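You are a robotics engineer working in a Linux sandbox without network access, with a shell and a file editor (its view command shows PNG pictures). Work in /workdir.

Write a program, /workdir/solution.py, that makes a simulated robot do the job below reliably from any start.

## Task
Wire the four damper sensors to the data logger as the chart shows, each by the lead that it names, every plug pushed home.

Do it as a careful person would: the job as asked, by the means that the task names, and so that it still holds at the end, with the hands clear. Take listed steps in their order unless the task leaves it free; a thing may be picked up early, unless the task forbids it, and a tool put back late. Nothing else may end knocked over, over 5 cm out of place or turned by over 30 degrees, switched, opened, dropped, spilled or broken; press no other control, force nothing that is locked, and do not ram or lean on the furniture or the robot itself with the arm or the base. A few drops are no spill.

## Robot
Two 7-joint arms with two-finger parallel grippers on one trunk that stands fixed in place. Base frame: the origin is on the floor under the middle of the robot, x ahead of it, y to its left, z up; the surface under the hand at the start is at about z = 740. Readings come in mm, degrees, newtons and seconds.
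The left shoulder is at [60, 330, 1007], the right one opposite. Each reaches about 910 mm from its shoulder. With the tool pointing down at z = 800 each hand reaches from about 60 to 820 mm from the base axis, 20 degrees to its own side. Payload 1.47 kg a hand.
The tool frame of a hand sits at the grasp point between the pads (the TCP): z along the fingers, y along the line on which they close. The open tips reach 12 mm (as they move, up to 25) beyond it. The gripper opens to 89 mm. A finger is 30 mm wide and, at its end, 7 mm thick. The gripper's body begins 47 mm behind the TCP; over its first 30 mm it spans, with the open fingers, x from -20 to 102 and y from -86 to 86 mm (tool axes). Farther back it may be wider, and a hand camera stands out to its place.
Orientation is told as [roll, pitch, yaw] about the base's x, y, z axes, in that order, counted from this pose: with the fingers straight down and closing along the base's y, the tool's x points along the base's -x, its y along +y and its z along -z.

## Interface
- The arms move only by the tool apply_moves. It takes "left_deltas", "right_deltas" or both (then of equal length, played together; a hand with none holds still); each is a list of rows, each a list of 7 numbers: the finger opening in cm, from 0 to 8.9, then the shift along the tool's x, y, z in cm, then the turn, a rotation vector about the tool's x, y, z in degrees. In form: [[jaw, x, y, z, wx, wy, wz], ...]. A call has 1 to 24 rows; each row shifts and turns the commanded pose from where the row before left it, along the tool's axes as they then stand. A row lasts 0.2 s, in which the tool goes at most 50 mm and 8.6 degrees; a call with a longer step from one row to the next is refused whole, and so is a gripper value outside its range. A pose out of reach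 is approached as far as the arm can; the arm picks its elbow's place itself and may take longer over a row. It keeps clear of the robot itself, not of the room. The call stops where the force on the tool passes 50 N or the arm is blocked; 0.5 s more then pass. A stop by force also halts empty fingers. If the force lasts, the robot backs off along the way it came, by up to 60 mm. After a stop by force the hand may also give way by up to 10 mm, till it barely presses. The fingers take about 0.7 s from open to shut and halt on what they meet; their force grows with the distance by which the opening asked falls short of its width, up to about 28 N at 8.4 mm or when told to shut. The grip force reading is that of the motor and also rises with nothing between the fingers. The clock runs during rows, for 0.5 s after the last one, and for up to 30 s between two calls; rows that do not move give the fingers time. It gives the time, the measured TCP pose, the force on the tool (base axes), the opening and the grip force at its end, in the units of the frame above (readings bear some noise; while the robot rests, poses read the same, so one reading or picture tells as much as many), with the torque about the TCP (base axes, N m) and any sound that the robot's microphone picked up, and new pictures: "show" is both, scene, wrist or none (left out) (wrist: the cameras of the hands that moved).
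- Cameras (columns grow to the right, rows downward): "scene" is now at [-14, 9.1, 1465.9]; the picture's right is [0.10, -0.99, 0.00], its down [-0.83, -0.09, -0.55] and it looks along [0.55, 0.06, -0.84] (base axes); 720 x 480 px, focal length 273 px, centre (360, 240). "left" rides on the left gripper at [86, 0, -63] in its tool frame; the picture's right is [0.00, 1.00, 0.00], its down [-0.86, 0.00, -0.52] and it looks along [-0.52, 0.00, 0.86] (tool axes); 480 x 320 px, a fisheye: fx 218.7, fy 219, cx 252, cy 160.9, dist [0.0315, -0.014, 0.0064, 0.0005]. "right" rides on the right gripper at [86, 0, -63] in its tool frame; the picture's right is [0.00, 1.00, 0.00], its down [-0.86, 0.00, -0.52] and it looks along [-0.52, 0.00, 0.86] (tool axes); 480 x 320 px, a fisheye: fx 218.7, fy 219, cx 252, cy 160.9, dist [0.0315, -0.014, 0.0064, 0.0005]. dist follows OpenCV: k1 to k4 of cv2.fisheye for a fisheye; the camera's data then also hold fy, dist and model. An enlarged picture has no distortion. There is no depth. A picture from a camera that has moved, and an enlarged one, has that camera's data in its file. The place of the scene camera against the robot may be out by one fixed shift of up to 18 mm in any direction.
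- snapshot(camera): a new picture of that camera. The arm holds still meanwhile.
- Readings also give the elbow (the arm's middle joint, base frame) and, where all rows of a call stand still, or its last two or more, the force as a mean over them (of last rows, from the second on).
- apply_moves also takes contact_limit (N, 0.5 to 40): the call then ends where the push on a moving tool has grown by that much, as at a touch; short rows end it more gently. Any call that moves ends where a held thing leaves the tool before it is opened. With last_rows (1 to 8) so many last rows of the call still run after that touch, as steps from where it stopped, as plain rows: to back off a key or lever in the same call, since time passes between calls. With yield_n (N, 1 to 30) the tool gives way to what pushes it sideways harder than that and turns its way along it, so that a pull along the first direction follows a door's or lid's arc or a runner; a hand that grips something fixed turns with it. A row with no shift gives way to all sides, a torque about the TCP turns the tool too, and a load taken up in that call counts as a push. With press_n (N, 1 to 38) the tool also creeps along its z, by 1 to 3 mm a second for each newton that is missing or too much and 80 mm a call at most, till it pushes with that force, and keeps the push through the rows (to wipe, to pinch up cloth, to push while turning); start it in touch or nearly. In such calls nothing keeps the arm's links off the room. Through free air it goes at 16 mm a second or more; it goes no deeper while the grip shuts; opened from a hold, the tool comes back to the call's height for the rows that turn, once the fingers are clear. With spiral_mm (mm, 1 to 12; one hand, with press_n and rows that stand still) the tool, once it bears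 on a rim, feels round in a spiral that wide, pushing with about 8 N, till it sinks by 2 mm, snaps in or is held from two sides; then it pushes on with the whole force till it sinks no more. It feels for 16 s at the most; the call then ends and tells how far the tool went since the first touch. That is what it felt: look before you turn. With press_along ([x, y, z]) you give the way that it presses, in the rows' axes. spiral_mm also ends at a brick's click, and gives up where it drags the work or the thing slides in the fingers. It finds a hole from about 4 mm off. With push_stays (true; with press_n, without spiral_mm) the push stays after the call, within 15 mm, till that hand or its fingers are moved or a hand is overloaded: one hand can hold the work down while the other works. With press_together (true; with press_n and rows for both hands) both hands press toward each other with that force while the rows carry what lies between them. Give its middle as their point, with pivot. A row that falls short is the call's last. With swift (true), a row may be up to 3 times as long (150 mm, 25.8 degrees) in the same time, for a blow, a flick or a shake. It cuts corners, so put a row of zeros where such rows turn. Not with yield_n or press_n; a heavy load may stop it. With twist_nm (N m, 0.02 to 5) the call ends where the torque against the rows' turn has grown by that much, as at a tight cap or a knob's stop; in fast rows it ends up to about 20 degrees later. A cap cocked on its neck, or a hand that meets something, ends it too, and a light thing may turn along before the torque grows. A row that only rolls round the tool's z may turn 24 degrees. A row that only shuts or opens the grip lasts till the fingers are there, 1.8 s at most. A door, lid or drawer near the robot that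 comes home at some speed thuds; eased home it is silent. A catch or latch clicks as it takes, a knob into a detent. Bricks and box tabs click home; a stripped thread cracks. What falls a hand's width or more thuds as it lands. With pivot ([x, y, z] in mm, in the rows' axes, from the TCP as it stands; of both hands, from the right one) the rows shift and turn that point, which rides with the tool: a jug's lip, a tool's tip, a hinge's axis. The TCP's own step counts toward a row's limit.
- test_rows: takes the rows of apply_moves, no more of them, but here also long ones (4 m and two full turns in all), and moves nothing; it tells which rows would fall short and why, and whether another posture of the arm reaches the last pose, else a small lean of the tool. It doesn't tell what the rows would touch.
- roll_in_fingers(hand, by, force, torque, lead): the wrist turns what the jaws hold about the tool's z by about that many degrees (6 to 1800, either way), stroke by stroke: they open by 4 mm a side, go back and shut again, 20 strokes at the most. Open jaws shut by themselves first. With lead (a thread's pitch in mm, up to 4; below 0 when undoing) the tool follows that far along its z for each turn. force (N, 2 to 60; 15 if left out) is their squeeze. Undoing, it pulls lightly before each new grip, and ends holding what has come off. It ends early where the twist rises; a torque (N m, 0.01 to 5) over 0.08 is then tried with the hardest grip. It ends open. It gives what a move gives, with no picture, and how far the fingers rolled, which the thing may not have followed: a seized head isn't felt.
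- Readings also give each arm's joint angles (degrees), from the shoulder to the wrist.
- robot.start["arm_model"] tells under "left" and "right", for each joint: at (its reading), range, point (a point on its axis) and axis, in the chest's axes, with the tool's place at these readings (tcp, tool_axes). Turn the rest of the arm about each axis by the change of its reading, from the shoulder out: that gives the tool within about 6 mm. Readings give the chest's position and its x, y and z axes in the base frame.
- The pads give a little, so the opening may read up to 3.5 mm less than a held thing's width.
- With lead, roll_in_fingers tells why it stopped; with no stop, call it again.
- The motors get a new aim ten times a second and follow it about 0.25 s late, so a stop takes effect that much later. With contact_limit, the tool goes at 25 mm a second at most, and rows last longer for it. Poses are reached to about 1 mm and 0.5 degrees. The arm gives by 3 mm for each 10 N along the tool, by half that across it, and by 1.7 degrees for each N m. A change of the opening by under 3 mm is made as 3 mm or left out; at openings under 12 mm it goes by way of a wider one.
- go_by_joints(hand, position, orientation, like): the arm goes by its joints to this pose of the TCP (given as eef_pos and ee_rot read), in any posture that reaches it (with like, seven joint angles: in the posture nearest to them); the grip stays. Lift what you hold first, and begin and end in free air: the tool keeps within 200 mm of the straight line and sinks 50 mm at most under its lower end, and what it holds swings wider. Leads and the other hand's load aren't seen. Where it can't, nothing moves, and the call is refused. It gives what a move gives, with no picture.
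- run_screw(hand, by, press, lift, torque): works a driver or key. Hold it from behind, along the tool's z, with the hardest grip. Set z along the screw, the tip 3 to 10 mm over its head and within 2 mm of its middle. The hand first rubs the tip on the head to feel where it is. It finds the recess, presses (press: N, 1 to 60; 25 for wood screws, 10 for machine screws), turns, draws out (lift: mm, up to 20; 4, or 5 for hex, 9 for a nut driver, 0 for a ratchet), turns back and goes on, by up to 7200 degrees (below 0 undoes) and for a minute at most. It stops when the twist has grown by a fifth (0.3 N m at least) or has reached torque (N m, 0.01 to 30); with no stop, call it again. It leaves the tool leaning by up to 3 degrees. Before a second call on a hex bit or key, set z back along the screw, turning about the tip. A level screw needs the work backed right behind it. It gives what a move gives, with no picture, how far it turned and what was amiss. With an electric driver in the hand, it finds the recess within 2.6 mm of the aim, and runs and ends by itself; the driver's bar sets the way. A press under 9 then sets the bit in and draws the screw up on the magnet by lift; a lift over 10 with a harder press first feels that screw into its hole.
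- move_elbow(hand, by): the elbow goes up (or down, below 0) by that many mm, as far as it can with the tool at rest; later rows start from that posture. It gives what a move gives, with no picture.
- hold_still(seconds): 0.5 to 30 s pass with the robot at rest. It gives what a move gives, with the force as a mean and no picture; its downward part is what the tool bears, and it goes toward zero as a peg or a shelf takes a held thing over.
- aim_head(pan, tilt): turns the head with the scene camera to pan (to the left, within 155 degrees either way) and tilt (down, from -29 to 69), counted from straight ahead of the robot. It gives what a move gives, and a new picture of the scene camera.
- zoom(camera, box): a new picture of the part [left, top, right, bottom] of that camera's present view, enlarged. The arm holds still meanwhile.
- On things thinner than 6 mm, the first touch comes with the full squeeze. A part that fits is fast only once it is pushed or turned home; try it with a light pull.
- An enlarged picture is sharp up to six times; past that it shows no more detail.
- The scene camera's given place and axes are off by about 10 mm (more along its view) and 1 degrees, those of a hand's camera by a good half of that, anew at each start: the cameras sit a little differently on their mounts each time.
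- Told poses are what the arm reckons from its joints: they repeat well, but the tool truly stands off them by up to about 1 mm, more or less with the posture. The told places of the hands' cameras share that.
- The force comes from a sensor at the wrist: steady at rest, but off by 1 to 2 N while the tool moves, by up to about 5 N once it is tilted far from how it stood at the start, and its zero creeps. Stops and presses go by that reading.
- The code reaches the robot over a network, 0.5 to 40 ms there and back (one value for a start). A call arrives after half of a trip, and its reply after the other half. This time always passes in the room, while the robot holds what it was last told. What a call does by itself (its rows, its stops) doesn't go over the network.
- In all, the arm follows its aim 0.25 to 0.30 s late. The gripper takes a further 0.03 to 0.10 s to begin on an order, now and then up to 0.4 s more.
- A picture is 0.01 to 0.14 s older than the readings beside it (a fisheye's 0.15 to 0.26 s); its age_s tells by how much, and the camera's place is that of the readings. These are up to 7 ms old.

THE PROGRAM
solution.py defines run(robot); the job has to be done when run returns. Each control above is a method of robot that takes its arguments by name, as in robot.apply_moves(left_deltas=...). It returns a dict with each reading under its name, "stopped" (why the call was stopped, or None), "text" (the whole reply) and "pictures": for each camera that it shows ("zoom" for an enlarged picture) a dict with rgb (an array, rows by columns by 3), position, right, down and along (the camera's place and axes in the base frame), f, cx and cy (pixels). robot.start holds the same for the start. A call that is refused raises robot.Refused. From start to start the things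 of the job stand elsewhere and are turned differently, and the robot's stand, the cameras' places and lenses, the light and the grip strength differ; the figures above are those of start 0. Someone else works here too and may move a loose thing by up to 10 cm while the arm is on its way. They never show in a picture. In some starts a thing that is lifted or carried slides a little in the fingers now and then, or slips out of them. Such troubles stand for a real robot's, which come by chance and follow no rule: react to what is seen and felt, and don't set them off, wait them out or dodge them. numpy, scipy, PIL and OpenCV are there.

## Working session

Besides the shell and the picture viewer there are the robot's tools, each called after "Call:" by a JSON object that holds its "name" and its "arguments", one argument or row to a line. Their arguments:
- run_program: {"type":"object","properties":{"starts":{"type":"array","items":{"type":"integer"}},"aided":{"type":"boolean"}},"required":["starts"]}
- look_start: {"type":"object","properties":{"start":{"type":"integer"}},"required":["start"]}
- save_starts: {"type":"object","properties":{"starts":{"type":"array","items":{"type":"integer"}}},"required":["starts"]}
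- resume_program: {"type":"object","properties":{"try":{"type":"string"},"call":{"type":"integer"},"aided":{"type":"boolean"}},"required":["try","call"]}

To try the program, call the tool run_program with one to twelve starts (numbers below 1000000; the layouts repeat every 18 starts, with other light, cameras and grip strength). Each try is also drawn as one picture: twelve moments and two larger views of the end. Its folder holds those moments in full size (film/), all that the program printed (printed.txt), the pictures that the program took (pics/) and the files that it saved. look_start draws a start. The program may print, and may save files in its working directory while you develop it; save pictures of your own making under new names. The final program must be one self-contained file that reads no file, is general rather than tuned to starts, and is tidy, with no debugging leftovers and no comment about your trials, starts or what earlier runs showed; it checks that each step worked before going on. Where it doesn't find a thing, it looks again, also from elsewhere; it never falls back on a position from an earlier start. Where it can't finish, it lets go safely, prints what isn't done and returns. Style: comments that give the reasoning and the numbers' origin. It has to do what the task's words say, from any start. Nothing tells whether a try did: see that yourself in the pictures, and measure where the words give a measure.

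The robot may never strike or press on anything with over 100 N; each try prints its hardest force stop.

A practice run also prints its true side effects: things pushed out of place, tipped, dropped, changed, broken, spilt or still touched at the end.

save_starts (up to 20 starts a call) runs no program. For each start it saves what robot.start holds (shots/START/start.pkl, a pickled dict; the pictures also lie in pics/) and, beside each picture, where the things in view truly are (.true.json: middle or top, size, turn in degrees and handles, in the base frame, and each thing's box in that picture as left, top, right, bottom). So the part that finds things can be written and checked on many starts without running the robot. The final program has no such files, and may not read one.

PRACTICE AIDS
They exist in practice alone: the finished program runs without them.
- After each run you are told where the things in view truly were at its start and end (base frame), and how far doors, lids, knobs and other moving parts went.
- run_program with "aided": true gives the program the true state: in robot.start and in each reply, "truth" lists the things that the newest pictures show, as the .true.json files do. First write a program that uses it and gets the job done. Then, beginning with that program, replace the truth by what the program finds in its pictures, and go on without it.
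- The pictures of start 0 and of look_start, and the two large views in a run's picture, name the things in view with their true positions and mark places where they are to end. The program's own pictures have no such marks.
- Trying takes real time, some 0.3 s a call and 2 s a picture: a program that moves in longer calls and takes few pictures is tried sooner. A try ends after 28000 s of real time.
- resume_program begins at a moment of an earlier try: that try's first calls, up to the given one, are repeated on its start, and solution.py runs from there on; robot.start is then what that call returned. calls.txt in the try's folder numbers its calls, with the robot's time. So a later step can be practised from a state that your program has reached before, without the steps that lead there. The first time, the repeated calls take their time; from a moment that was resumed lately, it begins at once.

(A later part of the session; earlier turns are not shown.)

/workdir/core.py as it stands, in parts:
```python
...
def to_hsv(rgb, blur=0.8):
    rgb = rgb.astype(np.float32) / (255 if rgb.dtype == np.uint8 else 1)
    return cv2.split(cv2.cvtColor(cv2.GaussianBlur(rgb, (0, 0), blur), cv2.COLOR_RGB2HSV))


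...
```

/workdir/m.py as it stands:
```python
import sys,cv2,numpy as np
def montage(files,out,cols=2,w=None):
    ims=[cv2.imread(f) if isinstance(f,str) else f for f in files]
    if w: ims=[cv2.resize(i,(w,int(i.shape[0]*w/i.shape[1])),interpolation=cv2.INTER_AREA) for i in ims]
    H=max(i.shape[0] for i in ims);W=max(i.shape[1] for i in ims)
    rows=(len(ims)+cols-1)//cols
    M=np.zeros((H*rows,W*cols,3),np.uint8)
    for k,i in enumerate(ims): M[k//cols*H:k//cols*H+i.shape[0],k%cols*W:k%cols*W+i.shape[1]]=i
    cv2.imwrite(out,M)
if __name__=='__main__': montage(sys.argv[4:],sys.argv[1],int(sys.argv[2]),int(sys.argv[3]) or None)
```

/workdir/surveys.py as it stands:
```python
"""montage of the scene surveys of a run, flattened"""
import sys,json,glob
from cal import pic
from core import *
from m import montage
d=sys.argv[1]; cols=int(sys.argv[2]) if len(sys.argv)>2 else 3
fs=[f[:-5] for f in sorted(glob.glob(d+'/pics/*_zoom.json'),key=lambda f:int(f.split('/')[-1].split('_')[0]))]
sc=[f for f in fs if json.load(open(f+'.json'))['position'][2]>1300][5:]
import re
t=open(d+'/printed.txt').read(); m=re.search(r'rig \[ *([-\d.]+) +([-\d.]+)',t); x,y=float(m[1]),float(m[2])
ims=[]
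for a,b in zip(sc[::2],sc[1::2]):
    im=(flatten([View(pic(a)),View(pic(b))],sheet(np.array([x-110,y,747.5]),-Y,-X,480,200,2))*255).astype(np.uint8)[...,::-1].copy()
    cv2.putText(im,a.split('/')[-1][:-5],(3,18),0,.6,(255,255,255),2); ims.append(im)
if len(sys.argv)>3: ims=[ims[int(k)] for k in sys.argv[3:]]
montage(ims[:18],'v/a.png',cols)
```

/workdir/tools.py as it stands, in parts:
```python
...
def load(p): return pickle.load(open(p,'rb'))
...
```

```bash
cd /workdir; cat > ev.sh <<'E'
#!/bin/bash
grep -v "seen \[\|loose \|  in [0-9]\|push [-0-9]\|held \|carried\|socket score\|lead: \|touched True\|  costs" $1/printed.txt | cut -c1-${2:-150}
E
chmod +x ev.sh; ./ev.sh runs/014_start0
```

```text
    left fix [ 6.24  5.01  0.72 -0.16  0.1   0.02]
    right fix [ 0.93 -1.98 -2.77 -0.07 -0.02  0.15]
    rig [507.9  50.1 785. ] -0.15 659.7 scene fix [-7.  22.9 14.8  0.  -0.3 -0.6]
  t 28.4 entered [] home []
  sliding out green 6
      stereo 1.04 green [ 480.4 -134.8  747. ] d 27 yaw -82 pitch -1.1 err [-1.6  0.2  0. ] tilt 90
    slide 48 touch -0.7
      stereo 1.05 green [ 452.  -134.3  740.2] d 55 yaw -88 pitch 1.8 err [ 2.   1.7 -6.8] tilt 90
  t 49.5 entered [] home []
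  taking red 4
      stereo 1.09 red [441.2 364.5 748. ] d 67 yaw 81 pitch -2.3 err [-1.8 -1.5  1. ] tilt 90
    grasp s -7.0 jaw 19.5 sweep (0, 0) bite 6.0 in way 0 (plain 0) lack -2 [ 0. -0. 81.]
    gripped 14.8 bite 6.5 27.4
    judged 9.5 snap True [-0.5  0.   0.3]
  t 83.4 entered [4] home [4]
  taking yellow 3
      stereo 1.04 yellow [ 416.9 -229.4  748.1] d 90 yaw -88 pitch -0.7 err [-0.1  3.6  1.1] tilt 90
    grasp s -7.0 jaw 26.0 sweep (0, 0) bite 6.0 in way 0 (plain 0) lack -23 [  0.  -0. -88.]
    gripped 14.8 bite 6.4 27.2
trying again: the yellow plug has shifted too far in the fingers
  t 115.4 entered [4] home [4]
  taking blue 1
      stereo 1.05 blue [527.8 151.3 841.1] d -20 yaw 32 pitch -20.7 err [-2.2 -0.7  1.1] tilt 110
    grasp s -4 jaw 26.0 sweep (0, 0) bite 5.4 in way 0 (plain 0) lack -inf [  0. -21.  32.]
    gripped 15.2 bite 5.0 28.0
trying again: the blue plug has slipped
  t 139.2 entered [4] home [4]
  taking red 7
      stereo 1.08 red [ 336.  -127.6  746.4] d 171 yaw -77 pitch -2.6 err [ 1.   2.4 -0.6] tilt 90
    grasp s -7.0 jaw 26.0 sweep (0, 0) bite 2.3 in way 14 (plain 14) lack -103 [  0.  -0. -77.]
    gripped 15.2 bite 2.3 27.8
    judged 10.1 snap True [-3.6  0.2  1.4]
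  t 172.5 entered [4, 7] home [4, 7]
  taking blue 5
trying again: the blue plug is no longer where it was
  t 181.2 entered [4, 7] home [4, 7]
  taking green 2
      stereo 1.11 green [403.2 392.9 747.2] d 106 yaw 79 pitch -3.6 err [-0.8 -0.1  0.2] tilt 90
    grasp s -7.0 jaw 26.0 sweep (0, 0) bite 6.0 in way 0 (plain 0) lack -37 [ 0. -0. 79.]
    gripped 14.8 bite 5.9 28.3
    judged 9.0 snap True [-2.8  0.8  1.4]
  t 214.5 entered [2, 4, 7] home [2, 4, 7]
  taking yellow 0
      stereo 1.09 yellow [303.3 189.2 748. ] d 205 yaw 75 pitch -3.5 err [-0.7 -0.8  1. ] tilt 90
    grasp s -4 jaw 19.5 sweep (0, 0) bite 2.3 in way 6 (plain 22) lack -138 [ 0. -0. 75.]
    gripped 15.2 bite 3.2 27.8
    judged 9.4 snap True [-3.2  0.2  1.7]
  t 246.1 entered [0, 2, 4, 7] home [0, 2, 4, 7]
  sliding out green 6
      stereo 1.08 green [ 459.3 -126.2  746. ] d 48 yaw -57 pitch -0.6 err [-1.7 -0.2 -1. ] tilt 90
    slide 34 touch -0.8
      stereo 1.06 green [ 437.3 -126.6  747.6] d 70 yaw -66 pitch 0.2 err [-1.7  0.4  0.6] tilt 90
  t 267.2 entered [0, 2, 4, 7] home [0, 2, 4, 7]
  taking green 6
      stereo 1.06 green [ 437.5 -123.6  749.7] d 70 yaw -67 pitch -1.0 err [-1.5  3.4  2.7] tilt 90
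    grasp s -7.0 jaw 26.0 sweep (0, 0) bite 6.0 in way 0 (plain 0) lack -3 [  0.  -0. -67.]
    gripped 14.8 bite 5.2 28.1
    judged 9.8 snap True [-3.4 -0.2  1. ]
  t 301.1 entered [0, 2, 4, 6, 7] home [0, 2, 4, 6, 7]
  taking yellow 3
      stereo 0.79 yellow [435.2 663.7 721.1] d 74 yaw -106 pitch 8.1 err [-57.8 283.7 -63.9] tilt 90
    grasp s -7.0 jaw 26.0 sweep (50, 0) bite 0.2 in way 0 (plain 213) lack -55 [   0.    8. -106.]
    gripped 0.0 bite -0.5 22.6
trying again: the yellow plug is not gripped cleanly
  t 326.7 entered [0, 2, 4, 6, 7] home [0, 2, 4, 6, 7]
  taking blue 5
      stereo 1.05 blue [ 345.6 -246.3  745.7] d 161 yaw -92 pitch -3.3 err [ 1.6  1.7 -1.3] tilt 90
    grasp s -7.0 jaw 26.0 sweep (0, 0) bite 6.0 in way 0 (plain 0) lack -94 [  0.  -0. -92.]
    gripped 15.2 bite 5.7 27.9
    judged 9.0 snap True [-2.6  0.1 -1.3]
  t 361.4 entered [0, 2, 4, 5, 6, 7] home [0, 2, 4, 5, 6, 7]
  taking blue 1
      stereo 0.74 blue [352.4 -11.1 754.4] d 155 yaw 138 pitch -11.0 err [ 1.4 -4.1  4.4] tilt 84
    grasp s -4 jaw 26.0 sweep (50, 0) bite 5.7 in way 0 (plain 223) lack -45 [  0. -11. 138.]
    gripped 0.0 bite 5.9 22.6
trying again: the blue plug is not gripped cleanly
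  t 381.5 entered [0, 2, 4, 5, 6, 7] home [0, 2, 4, 5, 6, 7]
  taking yellow 3
      miss 3.3 twist 0.6
      stereo 0.79 yellow [438.8 663.9 719.6] d 71 yaw -95 pitch 9.8 err [-54.2 283.9 -65.4] tilt 90
    grasp s -7.0 jaw 19.5 sweep (0, 0) bite -0.2 in way 123 (plain 214) lack -56 [  0.  10. -95.]
    gripped 0.0 bite -1.2 23.0
trying again: the yellow plug is not gripped cleanly
  t 405.7 entered [0, 2, 4, 5, 6, 7] home [0, 2, 4, 5, 6, 7]
  taking blue 1
      stereo 1.08 blue [384.7 -26.7 753. ] d 123 yaw 108 pitch 0.1 err [-1.3  0.3 -2. ] tilt 87
    grasp s -4 jaw 19.5 sweep (0, -36) bite 6.0 in way 50 (plain 63) lack -11 [  0.   0. 108.]
    met something [-0.2  0.1  2.3] [ 1.4  0.4 12.2]
trying again: something lies in the way of the blue plug
  t 423.1 entered [0, 2, 4, 5, 6, 7] home [0, 2, 4, 5, 6, 7]
  sliding out yellow 3
      stereo 0.88 yellow [486.   45.1 751.8] d 22 yaw -42 pitch 27.8 err [ 0.  -0.9 -3.2] tilt 59
trying again: the fingers did not come down on the yellow plug
  t 438.7 entered [0, 2, 4, 5, 6, 7] home [0, 2, 4, 5, 6, 7]
  taking blue 1
      stereo 1.06 blue [370.9 -26.9 753.4] d 137 yaw 108 pitch 1.4 err [-2.1 -0.9  0.4] tilt 86
    grasp s -7.0 jaw 19.5 sweep (0, 36) bite 6.0 in way 86 (plain 46) lack -58 [  0.   0. 108.]
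    met something [ 0.  -0.5  2.3] [ 1.6 -0.5 10.4]
trying again: something lies in the way of the blue plug
  t 456.4 entered [0, 2, 4, 5, 6, 7] home [0, 2, 4, 5, 6, 7]
  sliding out yellow 3
      stereo 0.87 yellow [486.4  35.8 751.7] d 21 yaw -50 pitch 23.1 err [ 0.4 -1.2 -2.3] tilt 63
trying again: the fingers did not come down on the yellow plug
  t 471.5 entered [0, 2, 4, 5, 6, 7] home [0, 2, 4, 5, 6, 7]
  taking blue 1
      stereo 1.02 blue [374.5 -26.  754.4] d 133 yaw 104 pitch 1.8 err [-1.5 -1.   0.4] tilt 86
    grasp s -4 jaw 19.5 sweep (0, 0) bite 6.0 in way 37 (plain 65) lack -56 [  0.   0. 104.]
    gripped 15.2 bite 5.3 27.5
trying again: the blue plug has slipped
  t 494.5 entered [0, 2, 4, 5, 6, 7] home [0, 2, 4, 5, 6, 7]
  sliding out yellow 3
      stereo 0.97 yellow [456.2  -2.5 751.8] d 51 yaw -91 pitch 18.8 err [-1.8 -0.5 -2.2] tilt 63
trying again: the fingers did not come down on the yellow plug
  t 510.5 entered [0, 2, 4, 5, 6, 7] home [0, 2, 4, 5, 6, 7]
  taking blue 1
      stereo 0.95 blue [323.4  21.3 752.5] d 184 yaw 62 pitch 1.6 err [-1.6 -0.7  1.5] tilt 87
    grasp s -7.0 jaw 26.0 sweep (0, 20) bite 6.0 in way 0 (plain 15) lack -108 [ 0.  0. 62.]
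    gripped 16.0 bite 5.5 28.1
trying again: the blue plug has slipped
  t 534.4 entered [0, 2, 4, 5, 6, 7] home [0, 2, 4, 5, 6, 7]
  taking blue 1
      stereo 1.07 blue [323.9  82.8 752.3] d 184 yaw 6 pitch -5.0 err [-0.1 -0.2  1.3] tilt 92
    grasp s -11 jaw 19.5 sweep (20, 0) bite 4.9 in way 50 (plain 21) lack -151 [ 0. -5.  6.]
    met something [-0.5 -0.5  0.8] [19.8  1.7  5.3]
trying again: something lies in the way of the blue plug
  t 548.1 entered [0, 2, 4, 5, 6, 7] home [0, 2, 4, 5, 6, 7]
  sliding out yellow 3
      stereo 0.76 yellow [465.   15.4 751.7] d 43 yaw -72 pitch 21.0 err [ 1.  -0.6 -1.3] tilt 64
trying again: the fingers did not come down on the yellow plug
the plug in socket 5 seems to have been pulled
  t 562.8 entered [0, 2, 4, 5, 6, 7] home [0, 2, 5, 6, 7]
  pressing 4
      sticking 1.12 red [490.8  20.1 784. ] d 17 yaw -3 pitch -5.5 err [-1.2  0.1 -0. ] tilt 94
    boot 8.8 [-1.   0.4 -0.3] [-0.9 -0.4  0. ]
    pressed 9.6 match 0.48 snap False
  t 589.2 entered [0, 2, 4, 5, 6, 7] home [0, 2, 4, 5, 6, 7]
not done: socket 2 from the left has no plug pushed home
not done: socket 4 from the left has no plug pushed home
```

```bash
cd /workdir && ./ev.sh runs/014_start17 | head -90; python3 surveys.py runs/014_start0 4
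```

```text
    left fix [ 2.54  2.08  4.41 -0.41  0.09  0.37]
    right fix [-3.93 -4.31 -1.04 -0.04 -0.07  0.2 ]
    rig [607.4 -49.6 785. ] 0.04 660.1 scene fix [-3.6 27.2 -5.8  0.   0.7 -0.6]
  t 29.3 entered [] home []
  sliding out green 2
      stereo 1.07 green [583.4 227.2 747.3] d 24 yaw 86 pitch -0.8 err [-1.6 -0.8  0.3] tilt 90
    slide 40 touch -0.7
      stereo 1.02 green [555.  228.  743.7] d 52 yaw 89 pitch 0.9 err [ 0.  -0.  -3.3] tilt 90
    slide 27 touch -0.8
      stereo 0.97 green [549.2 228.3 745.2] d 58 yaw 93 pitch -0.0 err [-0.8  0.3 -1.8] tilt 90
  t 61.1 entered [] home []
  taking yellow 3
      stereo 1.04 yellow [ 498.  -359.6  746.8] d 110 yaw -92 pitch -0.6 err [ 0.   2.4 -0.2] tilt 90
    grasp s -7.0 jaw 26.0 sweep (0, 0) bite 6.0 in way 0 (plain 0) lack -42 [  0.  -0. -92.]
    gripped 14.8 bite 5.3 28.0
    judged 9.8 snap True [-2.4 -0.8  1.1]
  t 94.5 entered [3] home [3]
  taking red 4
      stereo 1.02 red [457.2 292.2 749.6] d 150 yaw 91 pitch -1.0 err [-1.8 -2.8  2.6] tilt 90
    grasp s -7.0 jaw 26.0 sweep (0, 0) bite 6.0 in way 0 (plain 0) lack -83 [ 0. -0. 91.]
    gripped 14.8 bite 5.2 27.9
    judged 9.8 snap True [-2.7  0.5  0.6]
  t 129.3 entered [3, 4] home [3, 4]
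  taking blue 5
      stereo 1.09 blue [ 412.3 -303.7  743.8] d 195 yaw -74 pitch -4.2 err [ 0.3  0.3 -3.2] tilt 90
    grasp s -7.0 jaw 26.0 sweep (0, 0) bite 6.0 in way 0 (plain 0) lack -127 [  0.  -0. -74.]
    gripped 14.8 bite 5.8 28.0
    judged 9.2 snap True [-3.2 -1.5  1.6]
  t 162.3 entered [3, 4, 5] home [3, 4, 5]
  taking red 7
      stereo 1.04 red [ 482.2 -316.8  746.3] d 125 yaw -31 pitch -3.0 err [-0.8  1.2 -0.7] tilt 90
    grasp s -7.0 jaw 26.0 sweep (0, 0) bite 6.0 in way 0 (plain 0) lack -79 [  0.  -0. -31.]
    gripped 14.8 bite 5.6 27.7
    judged 9.5 snap True [-2.9 -0.1  1.9]
  t 196.3 entered [3, 4, 5, 7] home [3, 4, 5, 7]
  taking green 6
      stereo 1.04 green [ 537.2 -305.4  749.2] d 70 yaw -96 pitch 0.8 err [0.2 4.6 2.2] tilt 90
    grasp s -7.0 jaw 26.0 sweep (0, 0) bite 6.0 in way 0 (plain 0) lack -1 [  0.   0. -96.]
    gripped 15.1 bite 6.0 27.8
    judged 9.1 snap True [-0.1  0.5  0.3]
  t 229.8 entered [3, 4, 5, 6, 7] home [3, 4, 5, 6, 7]
  taking green 2
      stereo 1.07 green [544.7 163.1 747.3] d 62 yaw 75 pitch -2.3 err [-1.3 -1.9  0.3] tilt 90
    grasp s -7.0 jaw 19.5 sweep (0, 0) bite 2.7 in way 0 (plain 0) lack -12 [-12.  -0.  75.]
    gripped 16.3 bite 2.1 27.3
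    judged 9.1 snap True [-2.6  0.1  0.6]
  t 263.0 entered [2, 3, 4, 5, 6, 7] home [2, 3, 4, 5, 6, 7]
  taking blue 1
      stereo 1.07 blue [385.9 216.7 746.8] d 221 yaw 73 pitch -1.5 err [-1.1 -1.3 -0.2] tilt 90
    grasp s -7.0 jaw 26.0 sweep (0, 0) bite 6.0 in way 0 (plain 0) lack -153 [ 0. -0. 73.]
    gripped 15.1 bite 5.7 27.3
    spiral 4.4 [4.4 0.2 0.5] [ 1.6  5.7 -0.2] time_s: 300.1
left_eef_pos: [581.2, 179.4, 806.8]
left_ee_rot: [1.6, 5.7, -0.2]
left_contact_force: [0.0, -2.2, -0.6]
left_mean force: [-7.39, -1.95, 1.31]
left
    judged 9.9 snap True [-3.4 -0.8  2.4]
  t 310.1 entered [1, 2, 3, 4, 5, 6, 7] home [1, 2, 3, 4, 5, 6, 7]
  taking yellow 0
      stereo 1.06 yellow [535.1 273.6 747.9] d 72 yaw 37 pitch -1.9 err [-1.9 -0.4  0.9] tilt 90
    grasp s -7.0 jaw 26.0 sweep (0, 0) bite 6.0 in way 0 (plain 0) lack -20 [ 0. -0. 37.]
    gripped 14.8 bite 6.8 27.4
    judged 9.7 snap True [-2.6 -1.9  0.8]
  t 341.4 entered [0, 1, 2, 3, 4, 5, 6, 7] home [0, 1, 2, 3, 4, 5, 6, 7]
all four leads are plugged in and pushed home
```

View /workdir/v/a.png

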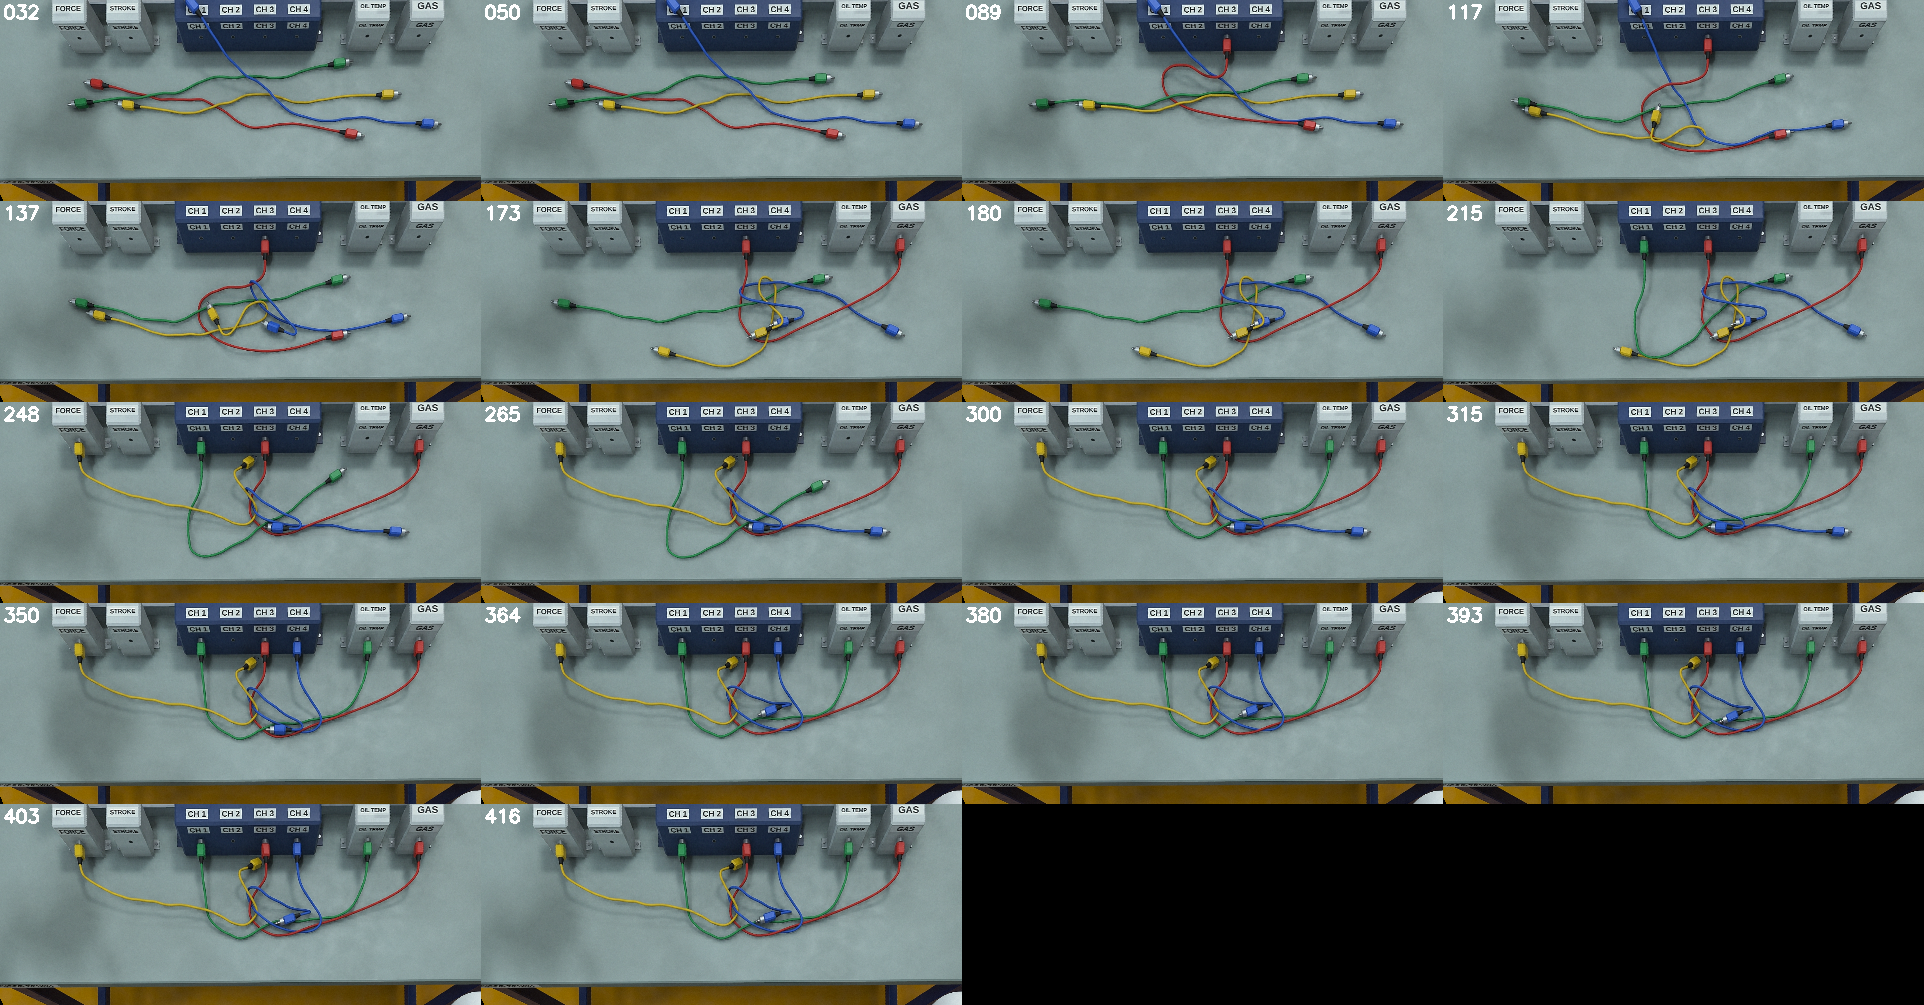

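```bash
cd /workdir && grep -B5 "shifted too far\|has slipped" runs/014_start0/printed.txt | grep -v "seen\|stereo" | cut -c1-170; for s in 0 4 8 17; do grep "held" runs/014_start$s/printed.txt | awk '{printf "%s:%s ", $2, substr($0,index($0,") ")+2,1)}'; echo; done; grep -n "zoom" runs/014_start0/calls.txt | sed -n 1,3p; ls runs/014_start0/pics | grep png | tr '\n' ' ' | cut -c1-1200
```

```text
    gripped 14.8 bite 6.4 27.2
      held 1.04 cov 0.00 [-9.2  0.1 25.8] (-14.6) yellow [ 417.5 -231.1  834.5] d 90 yaw -88 pitch -13.0 err [ 0.5  0.9 -1.5] tilt 103
    carried [ 0.  -0.6  0.5] 15.2
      held 1.11 cov 0.00 [-9.9 -0.3 24.8] (-5.0) yellow [482.3  80.3 777.6] d 26 yaw -1 pitch -3.4 err [-0.7  0.3  0.6] tilt 95
    touched True [-0.5 -0.6  0.4] tip [ 1.3 -1.  -5.8] mouth [ 1.3  0.  -1. ] 0.66
trying again: the yellow plug has shifted too far in the fingers
--
    grasp s -4 jaw 26.0 sweep (0, 0) bite 5.4 in way 0 (plain 0) lack -inf [  0. -21.  32.]
    gripped 15.2 bite 5.0 28.0
      held 0.21 blue [522.8 148.6 929.1] d -15 yaw 33 pitch -26.4 err [ 0.8  1.6 -1.9] tilt 111
trying again: the blue plug has slipped
--
    grasp s -4 jaw 19.5 sweep (0, 0) bite 6.0 in way 37 (plain 65) lack -56 [  0.   0. 104.]
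    gripped 15.2 bite 5.3 27.5
      held 0.16 blue [374.1 -23.9 837.2] d 134 yaw 103 pitch 2.8 err [-0.9  1.1 -1.8] tilt 87
trying again: the blue plug has slipped
--
    grasp s -7.0 jaw 26.0 sweep (0, 20) bite 6.0 in way 0 (plain 15) lack -108 [ 0.  0. 62.]
    gripped 16.0 bite 5.5 28.1
      held 0.12 blue [325.4  24.  834.4] d 182 yaw 63 pitch -1.7 err [-0.6  2.  -1.6] tilt 87
trying again: the blue plug has slipped
0.84:r 1.01:r 1.04:r 1.04:y 1.11:y 0.21:  1.08:r 0.73:r 0.76:r 0.60:g 0.93:g 0.92:g 0.97:y 0.96:y 1.01:y 0.76:g 0.62:g 0.64:g 0.70:b 0.70:b 0.75:b 0.16:  0.12:  
0.76:b 0.84:b 0.84:b 1.07:r 0.98:r 1.01:r 0.75:g 0.72:g 0.72:g 0.96:y 0.93:y 0.92:y 1.09:r 0.68:r 0.51:r 0.75:g 0.81:g 0.81:g 0.34:b 0.26:b 0.28:b 0.97:y 0.98:y 1.09:y 
0.99:r 1.05:r 1.05:r 0.93:g 0.89:g 0.93:g 0.50:b 0.47:b 0.49:b 0.92:y 0.94:y 0.97:y 0.45:b 0.90:b 0.85:b 0.77:g 0.71:g 0.76:g 1.03:r 0.47:r 0.63:r 1.09:y 1.06:y 1.08:y 
1.01:y 1.04:y 1.02:y 0.98:r 1.09:r 1.07:r 0.52:b 0.90:b 0.90:b 0.98:r 0.63:r 0.49:r 0.95:g 0.67:g 0.72:g 0.90:g 0.91:g 0.98:g 0.50:b 0.68:b 0.62:b 0.87:y 0.96:y 0.88:y 
6:6 5.9 s zoom
7:7 6.0 s zoom
8:8 6.0 s zoom
000_left.png 000_right.png 000_scene.png 001_left.png 002_right.png 005_scene.png 006_zoom.png 007_zoom.png 008_zoom.png 009_zoom.png 010_zoom.png 013_zoom.png 015_zoom.png 017_zoom.png 019_zoom.png 023_zoom.png 025_zoom.png 027_zoom.png 030_zoom.png 032_zoom.png 033_zoom.png 036_zoom.png 038_zoom.png 046_zoom.png 048_zoom.png 050_zoom.png 051_zoom.png 055_zoom.png 057_zoom.png 065_zoom.png 071_zoom.png 085_zoom.png 089_zoom.png 090_zoom.png 094_zoom.png 096_zoom.png 103_zoom.png 109_zoom.png 117_zoom.png 118_zoom.png 121_zoom.png 124_zoom.png 131_zoom.png 137_zoom.png 138_zoom.png 142_zoom.png 144_zoom.png 151_zoom.png 156_zoom.png 169_zoom.png 173_zoom.png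 174_zoom.png 177_zoom.png 180_zoom.png 181_zoom.png 184_zoom.png 186_zoom.png 193_zoom.png 198_zoom.png 211_zoom.png 215_zoom.png 216_zoom.png 219_zoom.png 221_zoom.png 228_zoom.png 233_zoom.png 245_zoom.png 248_zoom.png 249_zoom.png 251_zoom.png 254_zoom.png 260_zoom.png 262_zoom.png 265_zoom.png 266_zoom.png 269_zoom.png 271_zoom.png 277_zoom.png 283_zoom.png 296_zoom.png 300_zoom.png 301_zoom.png 304_zoom.png 306_zoom.png 315_zoom.png 316_zoom.png 319_zoom.png 321_zoom.png 328_zoom.png 333_zoom.png 347_zoom.png 350_zoom.png 
```

```bash
cd /workdir && ./ev.sh runs/014_start4 | grep -v judged; ./ev.sh runs/014_start8 | grep -v judged; grep -n -i "stop\|50 N" runs/014_start17/calls.txt | head -5; head -c 900 runs/014_start17/calls.txt
```

```text
    left fix [ 2.4   2.62 -3.45 -0.12 -0.01  0.06]
    right fix [ 8.07 -1.71 -8.32  0.39  0.01 -0.41]
    rig [611.6  50.2 785. ] 0.28 660.0 scene fix [-1.1 -7.3 10.2 -0.  -0.7  0.6]
  t 29.3 entered [] home []
  sliding out green 2
      stereo 1.10 green [584.5 364.1 742.6] d 25 yaw 87 pitch -4.5 err [ 1.5  2.1 -4.4] tilt 90
    slide 44 touch -0.8
      stereo 1.09 green [550.4 362.4 743.9] d 60 yaw 93 pitch -1.4 err [ 1.4 -0.6 -3.1] tilt 90
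  t 50.7 entered [] home []
  sliding out blue 1
      miss 3.9 twist 0.6
      stereo 1.04 blue [580.7 181.4 746.8] d 30 yaw 82 pitch 0.0 err [-1.3 -0.6 -1.2] tilt 89
    slide 57 touch -0.6
      stereo 1.04 blue [554.1 185.9 745. ] d 57 yaw 90 pitch 0.8 err [ 0.1 -0.1 -3. ] tilt 89
  t 73.9 entered [] home []
  sliding out green 6
      stereo 1.05 green [ 560.7 -172.7  748. ] d 52 yaw -100 pitch 0.1 err [0.7 1.3 1. ] tilt 90
    slide 34 touch -0.5
      stereo 0.95 green [ 538.3 -172.6  748.3] d 74 yaw -101 pitch -0.4 err [0.3 0.4 1.3] tilt 90
  t 94.5 entered [] home []
  taking blue 5
      stereo 1.01 blue [ 529.1 -349.2  751.1] d 84 yaw -86 pitch -2.4 err [2.1 0.8 4.1] tilt 90
    grasp s -7.0 jaw 26.0 sweep (0, 0) bite 6.0 in way 0 (plain 0) lack -19 [  0.  -0. -86.]
    gripped 15.2 bite 6.1 28.1
  t 128.8 entered [5] home [5]
  sliding out yellow 3
      stereo 1.00 yellow [ 580.8 -339.4  752.6] d 33 yaw -71 pitch -0.3 err [-2.2  0.6  5.6] tilt 90
trying again: the fingers did not come down on the yellow plug
  t 144.3 entered [5] home [5]
  taking red 4
      stereo 1.10 red [517.2 278.9 748.2] d 93 yaw 102 pitch -3.2 err [-2.8 -1.1  1.2] tilt 90
    grasp s -7.0 jaw 26.0 sweep (0, 0) bite 6.0 in way 0 (plain 0) lack -22 [  0.  -0. 102.]
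    gripped 15.2 bite 5.9 28.0
  t 179.6 entered [4, 5] home [4, 5]
  sliding out yellow 3
      stereo 1.00 yellow [ 581.3 -337.9  751.5] d 32 yaw -72 pitch -0.4 err [-0.7  0.1  4.5] tilt 90
    slide 44 touch -3.9
      stereo 1.06 yellow [ 552.9 -341.5  748.2] d 61 yaw -83 pitch -3.9 err [ 0.9 -0.5  1.2] tilt 90
  t 201.6 entered [4, 5] home [4, 5]
  taking green 6
      stereo 1.06 green [ 539.9 -172.5  750.2] d 73 yaw -101 pitch -2.5 err [1.9 0.5 3.2] tilt 90
    grasp s -7.0 jaw 26.0 sweep (0, 0) bite 6.0 in way 0 (plain 0) lack -2 [   0.   -0. -101.]
    gripped 14.8 bite 5.5 27.1
  t 235.9 entered [4, 5, 6] home [4, 5, 6]
  sliding out blue 1
      stereo 1.04 blue [560.1 192.3 745.8] d 51 yaw 70 pitch -1.2 err [ 0.1 -0.7 -1.2] tilt 90
    slide 32 touch -0.7
      stereo 1.03 blue [540.7 196.5 745.7] d 70 yaw 80 pitch -1.2 err [-0.3 -0.5 -1.3] tilt 90
  t 258.2 entered [4, 5, 6] home [4, 5, 6]
  taking yellow 0
      stereo 1.03 yellow [482.6 178.4 751.3] d 128 yaw 75 pitch -1.7 err [-3.4 -2.6  4.3] tilt 90
    grasp s -7.0 jaw 26.0 sweep (0, 0) bite 6.0 in way 0 (plain 0) lack -60 [ 0. -0. 75.]
    gripped 15.2 bite 6.2 27.8
  t 293.1 entered [0, 4, 5, 6] home [0, 4, 5, 6]
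  taking red 7
      stereo 1.00 red [ 508.7 -258.1  748.8] d 104 yaw -47 pitch -1.9 err [ 1.7 -0.1  1.8] tilt 90
    grasp s -7.0 jaw 26.0 sweep (0, 0) bite 6.0 in way 0 (plain 0) lack -45 [  0.  -0. -47.]
    gripped 14.8 bite 5.9 27.9
  t 326.0 entered [0, 4, 5, 6, 7] home [0, 4, 5, 6, 7]
  taking green 2
      stereo 1.04 green [543.2 259.  748.6] d 67 yaw 75 pitch -3.4 err [-2.8 -2.   1.6] tilt 90
    grasp s -7.0 jaw 19.5 sweep (0, 0) bite 6.0 in way 0 (plain 0) lack -2 [ 0. -0. 75.]
    gripped 14.8 bite 5.8 27.6
  t 359.8 entered [0, 2, 4, 5, 6, 7] home [0, 2, 4, 5, 6, 7]
  taking blue 1
      stereo 1.03 blue [544.5 206.9 746.4] d 66 yaw 70 pitch -3.3 err [-2.5 -0.1 -0.6] tilt 90
    grasp s -7.0 jaw 19.5 sweep (0, 0) bite 6.0 in way 0 (plain 0) lack -2 [ 0. -0. 70.]
    gripped 15.2 bite 5.8 27.8
  t 396.3 entered [0, 1, 2, 4, 5, 6, 7] home [0, 1, 2, 4, 5, 6, 7]
  taking yellow 3
      stereo 0.97 yellow [454.  -63.2 749.8] d 158 yaw -77 pitch 2.6 err [1.  0.8 0.8] tilt 82
    grasp s -7.0 jaw 26.0 sweep (0, -36) bite 2.3 in way 0 (plain 257) lack -81 [  0.   0. -77.]
    gripped 0.0 bite 2.1 22.9
trying again: the yellow plug is not gripped cleanly
  t 414.4 entered [0, 1, 2, 4, 5, 6, 7] home [0, 1, 2, 4, 5, 6, 7]
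  taking yellow 3
      stereo 0.98 yellow [455.4 -64.7 751.2] d 157 yaw -82 pitch 3.8 err [1.4 0.3 2.2] tilt 81
    grasp s -11 jaw 26.0 sweep (20, 0) bite 6.0 in way 116 (plain 245) lack -80 [  0.   0. -82.]
    gripped 15.2 bite 5.6 28.0
  t 450.6 entered [0, 1, 2, 3, 4, 5, 6, 7] home [0, 1, 2, 3, 4, 5, 6, 7]
all four leads are plugged in and pushed home
    left fix [-1.48  6.49  6.29 -0.47  0.06  0.3 ]
    right fix [-2.72  1.87  1.44 -0.37 -0.02  0.37]
    rig [507.4   0.8 785. ] 0.2 660.8 scene fix [-3.2 -2.7 -0.4 -0.   0.3 -0.7]
  t 29.1 entered [] home []
  sliding out green 2
      stereo 1.07 green [471.7 167.5 746.6] d 35 yaw 91 pitch 0.0 err [-2.3  0.5 -0.4] tilt 90
    slide 56 touch -0.8
      stereo 0.97 green [432.5 166.  748.6] d 74 yaw 100 pitch -2.4 err [-2.5  1.   1.6] tilt 90
  t 50.8 entered [] home []
  taking red 4
      stereo 1.10 red [365.  182.8 747.4] d 142 yaw 99 pitch -2.1 err [ 1.  -1.2  0.4] tilt 90
    grasp s -7.0 jaw 26.0 sweep (0, 0) bite 6.0 in way 0 (plain 0) lack -71 [ 0. -0. 99.]
    gripped 15.1 bite 6.4 27.7
  t 87.0 entered [4] home [4]
  taking green 2
      stereo 1.09 green [435.5 164.4 747.7] d 71 yaw 101 pitch -1.9 err [ 0.5 -0.6  0.7] tilt 90
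    grasp s -7.0 jaw 26.0 sweep (0, 0) bite 2.3 in way 16 (plain 16) lack -0 [  0.  -0. 101.]
    gripped 14.9 bite 1.8 27.6
  t 121.8 entered [2, 4] home [2, 4]
  sliding out green 6
      stereo 1.06 green [ 480.6 -351.5  745.8] d 28 yaw -83 pitch -3.9 err [ 0.6 -0.5 -1.2] tilt 90
    slide 51 touch -0.5
      stereo 0.97 green [ 444.6 -351.5  748. ] d 64 yaw -91 pitch -0.7 err [-0.4  0.5  1. ] tilt 90
  t 143.0 entered [2, 4] home [2, 4]
  taking blue 1
      stereo 1.07 blue [287.1 362.9 746.6] d 219 yaw 95 pitch -1.2 err [ 1.1 -1.1 -0.4] tilt 90
    grasp s -7.0 jaw 26.0 sweep (0, 0) bite 6.0 in way 0 (plain 0) lack -150 [ 0. -0. 95.]
    gripped 14.9 bite 6.6 28.3
  t 176.9 entered [1, 2, 4] home [1, 2, 4]
  taking yellow 0
      stereo 1.04 yellow [425.5 355.9 751.1] d 81 yaw 88 pitch 0.1 err [-0.5 -2.1  4.1] tilt 90
    grasp s -7.0 jaw 26.0 sweep (0, 0) bite 6.0 in way 0 (plain 0) lack -13 [ 0.  0. 88.]
    gripped 15.1 bite 5.3 27.4
  t 209.7 entered [0, 1, 2, 4] home [0, 1, 2, 4]
  taking yellow 3
      stereo 1.01 yellow [ 374.  -160.3  748.1] d 134 yaw -95 pitch -2.3 err [1.  0.7 1.1] tilt 90
    grasp s -7.0 jaw 19.5 sweep (50, 0) bite 2.3 in way 0 (plain 72) lack -68 [  0.  -0. -95.]
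    gripped 5.5 bite 2.1 26.2
trying again: the yellow plug is not gripped cleanly
  t 227.4 entered [0, 1, 2, 4] home [0, 1, 2, 4]
  taking blue 5
      stereo 1.09 blue [ 339.  -174.4  745.9] d 169 yaw -72 pitch -3.1 err [ 0.  -0.4 -1.1] tilt 90
    grasp s -7.0 jaw 26.0 sweep (20, 0) bite 2.3 in way 0 (plain 80) lack -95 [  0.  -0. -72.]
    gripped 16.8 bite 3.0 28.0
  t 264.7 entered [0, 1, 2, 4, 5] home [0, 1, 2, 4, 5]
  taking green 6
      stereo 1.09 green [ 446.3 -350.1  747.9] d 62 yaw -83 pitch -2.3 err [0.3 0.9 0.9] tilt 90
    grasp s -11 jaw 19.5 sweep (0, 0) bite 2.7 in way 0 (plain 40) lack -13 [ 12.  -0. -83.]
    gripped 15.6 bite 2.0 28.0
    spiral 4.4 [ 4.4 -0.1 -1.1] [ 1.8  5.  -0.9] time_s: 302.1
left_eef_pos: [250.1, 418.8, 1050.9]
left_ee_rot: [0.3, 0.1, 44.9]
left_contact_force: [0.3, 0.3, -0.1]
left_mean force: [0.21, 0.4, -0.26]
left_f
  t 312.4 entered [0, 1, 2, 4, 5, 6] home [0, 1, 2, 4, 5, 6]
  taking red 7
      stereo 1.09 red [ 438.1 -386.6  746.7] d 71 yaw -57 pitch -3.2 err [ 0.1 -0.6 -0.3] tilt 90
    grasp s -7.0 jaw 26.0 sweep (0, 0) bite 6.0 in way 0 (plain 0) lack -7 [  0.  -0. -57.]
    gripped 15.1 bite 6.2 28.1
  t 344.8 entered [0, 1, 2, 4, 5, 6, 7] home [0, 1, 2, 4, 5, 6, 7]
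  taking yellow 3
      stereo 1.05 yellow [427.6 -76.  748.8] d 80 yaw -32 pitch 9.5 err [ 0.6  1.  -1.2] tilt 78
    grasp s -11 jaw 19.5 sweep (0, 20) bite -0.1 in way 0 (plain 70) lack -3 [  0.   9. -32.]
    met something [0.1 0.9 0.6] [ 0.  -0.6 10.5]
trying again: something lies in the way of the yellow plug
  t 361.6 entered [0, 1, 2, 4, 5, 6, 7] home [0, 1, 2, 4, 5, 6, 7]
  taking yellow 3
      stereo 0.64 yellow [415.6 -92.6 747. ] d 92 yaw -42 pitch 6.9 err [-0.4  1.4 -3. ] tilt 80
    grasp s -7.0 jaw 26.0 sweep (0, -20) bite 0.5 in way 2 (plain 164) lack -15 [  0.   7. -42.]
    gripped 15.1 bite 0.5 27.6
  t 398.0 entered [0, 1, 2, 3, 4, 5, 6, 7] home [0, 1, 2, 3, 4, 5, 6, 7]
all four leads are plugged in and pushed home
1 0.1 s snapshot
2 0.1 s snapshot
3 2.4 s apply_moves
4 4.5 s apply_moves
5 5.6 s aim_head
6 5.6 s zoom
7 5.7 s zoom
8 5.7 s zoom
9 5.8 s zoom
10 7.0 s zoom
11 13.7 s apply_moves
12 13.7 s zoom
13 14.9 s apply_moves
14 14.9 s zoom
15 16.1 s apply_moves
16 16.1 s zoom
17 17.4 s apply_moves
18 17.4 s zoom
19 20.6 s apply_moves
20 22.7 s apply_moves
21 22.7 s zoom
22 23.9 s apply_moves
23 23.9 s zoom
24 25.1 s apply_moves
25 25.1 s zoom
26 26.3 s apply_moves
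27 26.3 s zoom
28 29.3 s apply_moves
29 29.4 s zoom
30 29.4 s zoom
31 33.8 s apply_moves
32 33.8 s zoom
33 35.3 s apply_moves
34 35.3 s zoom
35 37.2 s apply_moves
36 40.4 s apply_moves
37 42.7 s apply_moves
38 43.7 s apply_moves
39 45.2 s apply_moves
40 45.2 s zoom
41 46.8 s apply_moves
42 46.8 s zoom
43 48.8 s apply_moves
44 52.0 s apply_moves
45 53.2 s apply_moves
46 54.2 s apply_moves
47 55.7 s apply_moves
48 55.7 s zoom
49 57.4 s ap
```

```bash
cd /workdir && grep -n "stop\|force" runs/014_start17/printed.txt | cut -c1-200| head; grep -A22 "taking blue 1" runs/014_start17/printed.txt | cut -c1-150 | grep -v seen; cat > heldpics.py <<'E'
"""list in-hand pictures of runs"""
import json,glob,numpy as np,re
def held(d):
    fs=[f[:-5] for f in sorted(glob.glob(d+'/pics/*_zoom.json'),key=lambda f:int(f.split('/')[-1].split('_')[0]))]
    js=[(f,json.load(open(f+'.json'))) for f in fs]
    js=[(f,j) for f,j in js if j['position'][2]<1200][8:]
    fmax=[j['f'] for f,j in js]
    return js
if __name__=='__main__':
    import sys
    print([(f.split('/')[-1][:3],int(j['f']),int(j['position'][2])) for f,j in held(sys.argv[1])])
E
python3 heldpics.py runs/014_start0
```

```text
243:left_contact_force: [0.0, -2.2, -0.6]
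244:left_mean force: [-7.39, -1.95, 1.31]
  taking blue 1
      stereo 1.07 blue [385.9 216.7 746.8] d 221 yaw 73 pitch -1.5 err [-1.1 -1.3 -0.2] tilt 90
    grasp s -7.0 jaw 26.0 sweep (0, 0) bite 6.0 in way 0 (plain 0) lack -153 [ 0. -0. 73.]
    gripped 15.1 bite 5.7 27.3
      held 0.50 cov 0.00 [-8.4  0.7 20.5] (-2.8) blue [385.5 218.1 840.1] d 222 yaw 74 pitch -1.6 err [-0.5  0.1 -0.9] tilt 90
    carried [ 0.  -0.8 -0.7] 15.1
      held 0.68 cov 0.00 [-8.1  0.3 19.9] (-3.2) blue [582.8 179.3 776.8] d 24 yaw 0 pitch -1.4 err [-0.2  0.3 -0.2] tilt 90
    touched True [-0.1 -0.9 -0.7] tip [ 2.6 -0.9 -7.6] mouth [ 2.6 -0.2 -1.3] 0.94
      push 0.6 [-6.6  0.6  2.8] [ 0.6 -0.8] 0.7  
      push 0.7 [-12.8   2.    4.6] [ 0.6 -0.7] 0.9  
    spiral 4.4 [4.4 0.2 0.5] [ 1.6  5.7 -0.2] time_s: 300.1
left_eef_pos: [581.2, 179.4, 806.8]
left_ee_rot: [1.6, 5.7, -0.2]
left_contact_force: [0.0, -2.2, -0.6]
left_mean force: [-7.39, -1.95, 1.31]
left
      push 4.6 [-6.5 -0.8 -1.7] [0.2 0.2] 1.2  
      push 4.6 [-14.4   1.6   2.3] [0.2 0.2] 0.6  
      push 5.2 [-19.2   2.    2.5] [0.2 0.2] 0.5  
      push 9.2 [-15.6   1.2  -0.1] [0.2 0.2] 0.5 snap 
      push 9.2 [-21.6   2.7   2.8] [0.2 0.2] 0.7  
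[('036', 594, 923), ('038', 610, 922), ('046', 584, 922), ('048', 614, 922), ('055', 584, 921), ('057', 618, 922), ('065', 712, 922), ('071', 712, 856), ('085', 712, 866), ('094', 585, 922), ('096', 616, 923), ('103', 733, 922), ('109', 733, 884), ('121', 584, 1009), ('124', 614, 1009), ('131', 712, 975), ('142', 591, 922), ('144', 616, 922), ('151', 733, 922), ('156', 733, 862), ('169', 733, 871), ('177', 584, 1010), ('184', 599, 922), ('186', 617, 921), ('193', 712, 921), ('198', 712, 858), ('211', 712, 866), ('219', 584, 920), ('221', 617, 921), ('228', 712, 922), ('233', 712, 861), ('245', 712, 870), ('251', 585, 922), ('254', 614, 922), ('260', 588, 922), ('262', 614, 922), ('269', 593, 923), ('271', 612, 922), ('277', 733, 922), ('283', 733, 860), ('296', 733, 868), ('304', 590, 922), ('306', 609, 921), ('319', 597, 923), ('321', 621, 922), ('328', 733, 923), ('333', 733, 861), ('347', 733, 867), ('354', 591, 920), ('356', 617, 922), ('369', 583, 921), ('371', 608, 920), ('384', 592, 920), ('386', 614, 922), ('396', 583, 919), ('398', 629, 920), ('408', 599, 922), ('410', 623, 921), ('419', 581, 921), ('421', 629, 922), ('431', 591, 919), ('433', 618, 922), ('439', 712, 921), ('448', 583, 922), ('450', 617, 922), ('459', 583, 920), ('461', 622, 922), ('468', 712, 921), ('477', 588, 921), ('479', 617, 922), ('489', 579, 922), ('491', 621, 921), ('499', 823, 889), ('520', 658, 864), ('526', 263, 1049), ('528', 261, 1049), ('531', 264, 1050), ('533', 264, 1049)]
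```

```bash
cd /workdir && P=runs/014_start0/pics; python3 m.py v/a.png 4 400 $P/103_zoom.png $P/109_zoom.png $P/131_zoom.png $P/439_zoom.png $P/468_zoom.png $P/328_zoom.png $P/304_zoom.png $P/306_zoom.png $P/356_zoom.png $P/386_zoom.png $P/398_zoom.png $P/499_zoom.png; python3 - <<'E'
import cv2,numpy as np
from core import *
for n in (131,439,468,328):
    im=cv2.imread(f'runs/014_start0/pics/{n}_zoom.png')[...,::-1]; h,s,v=to_hsv(im); print(im.shape)
    m=(abs(h-222)<25)&(s>0.3); print(n,np.percentile(h[m],[10,50,90]),np.percentile(s[m],[10,50,90]).round(2),np.percentile(v[m],[10,50,90]).round(2))
E
```

```text
(480, 480, 3)
131 [208.08621521 223.047966   227.07818604] [0.32 0.64 0.82] [0.05 0.17 0.55]
(480, 480, 3)
439 [217.90310669 223.23442078 225.94241028] [0.36 0.7  0.84] [0.1  0.38 0.63]
(480, 480, 3)
468 [213.53007507 223.36482239 227.13493042] [0.34 0.69 0.82] [0.05 0.19 0.6 ]
(480, 480, 3)
328 [222.45450134 224.18891907 226.84109192] [0.42 0.72 0.88] [0.15 0.28 0.66]
```

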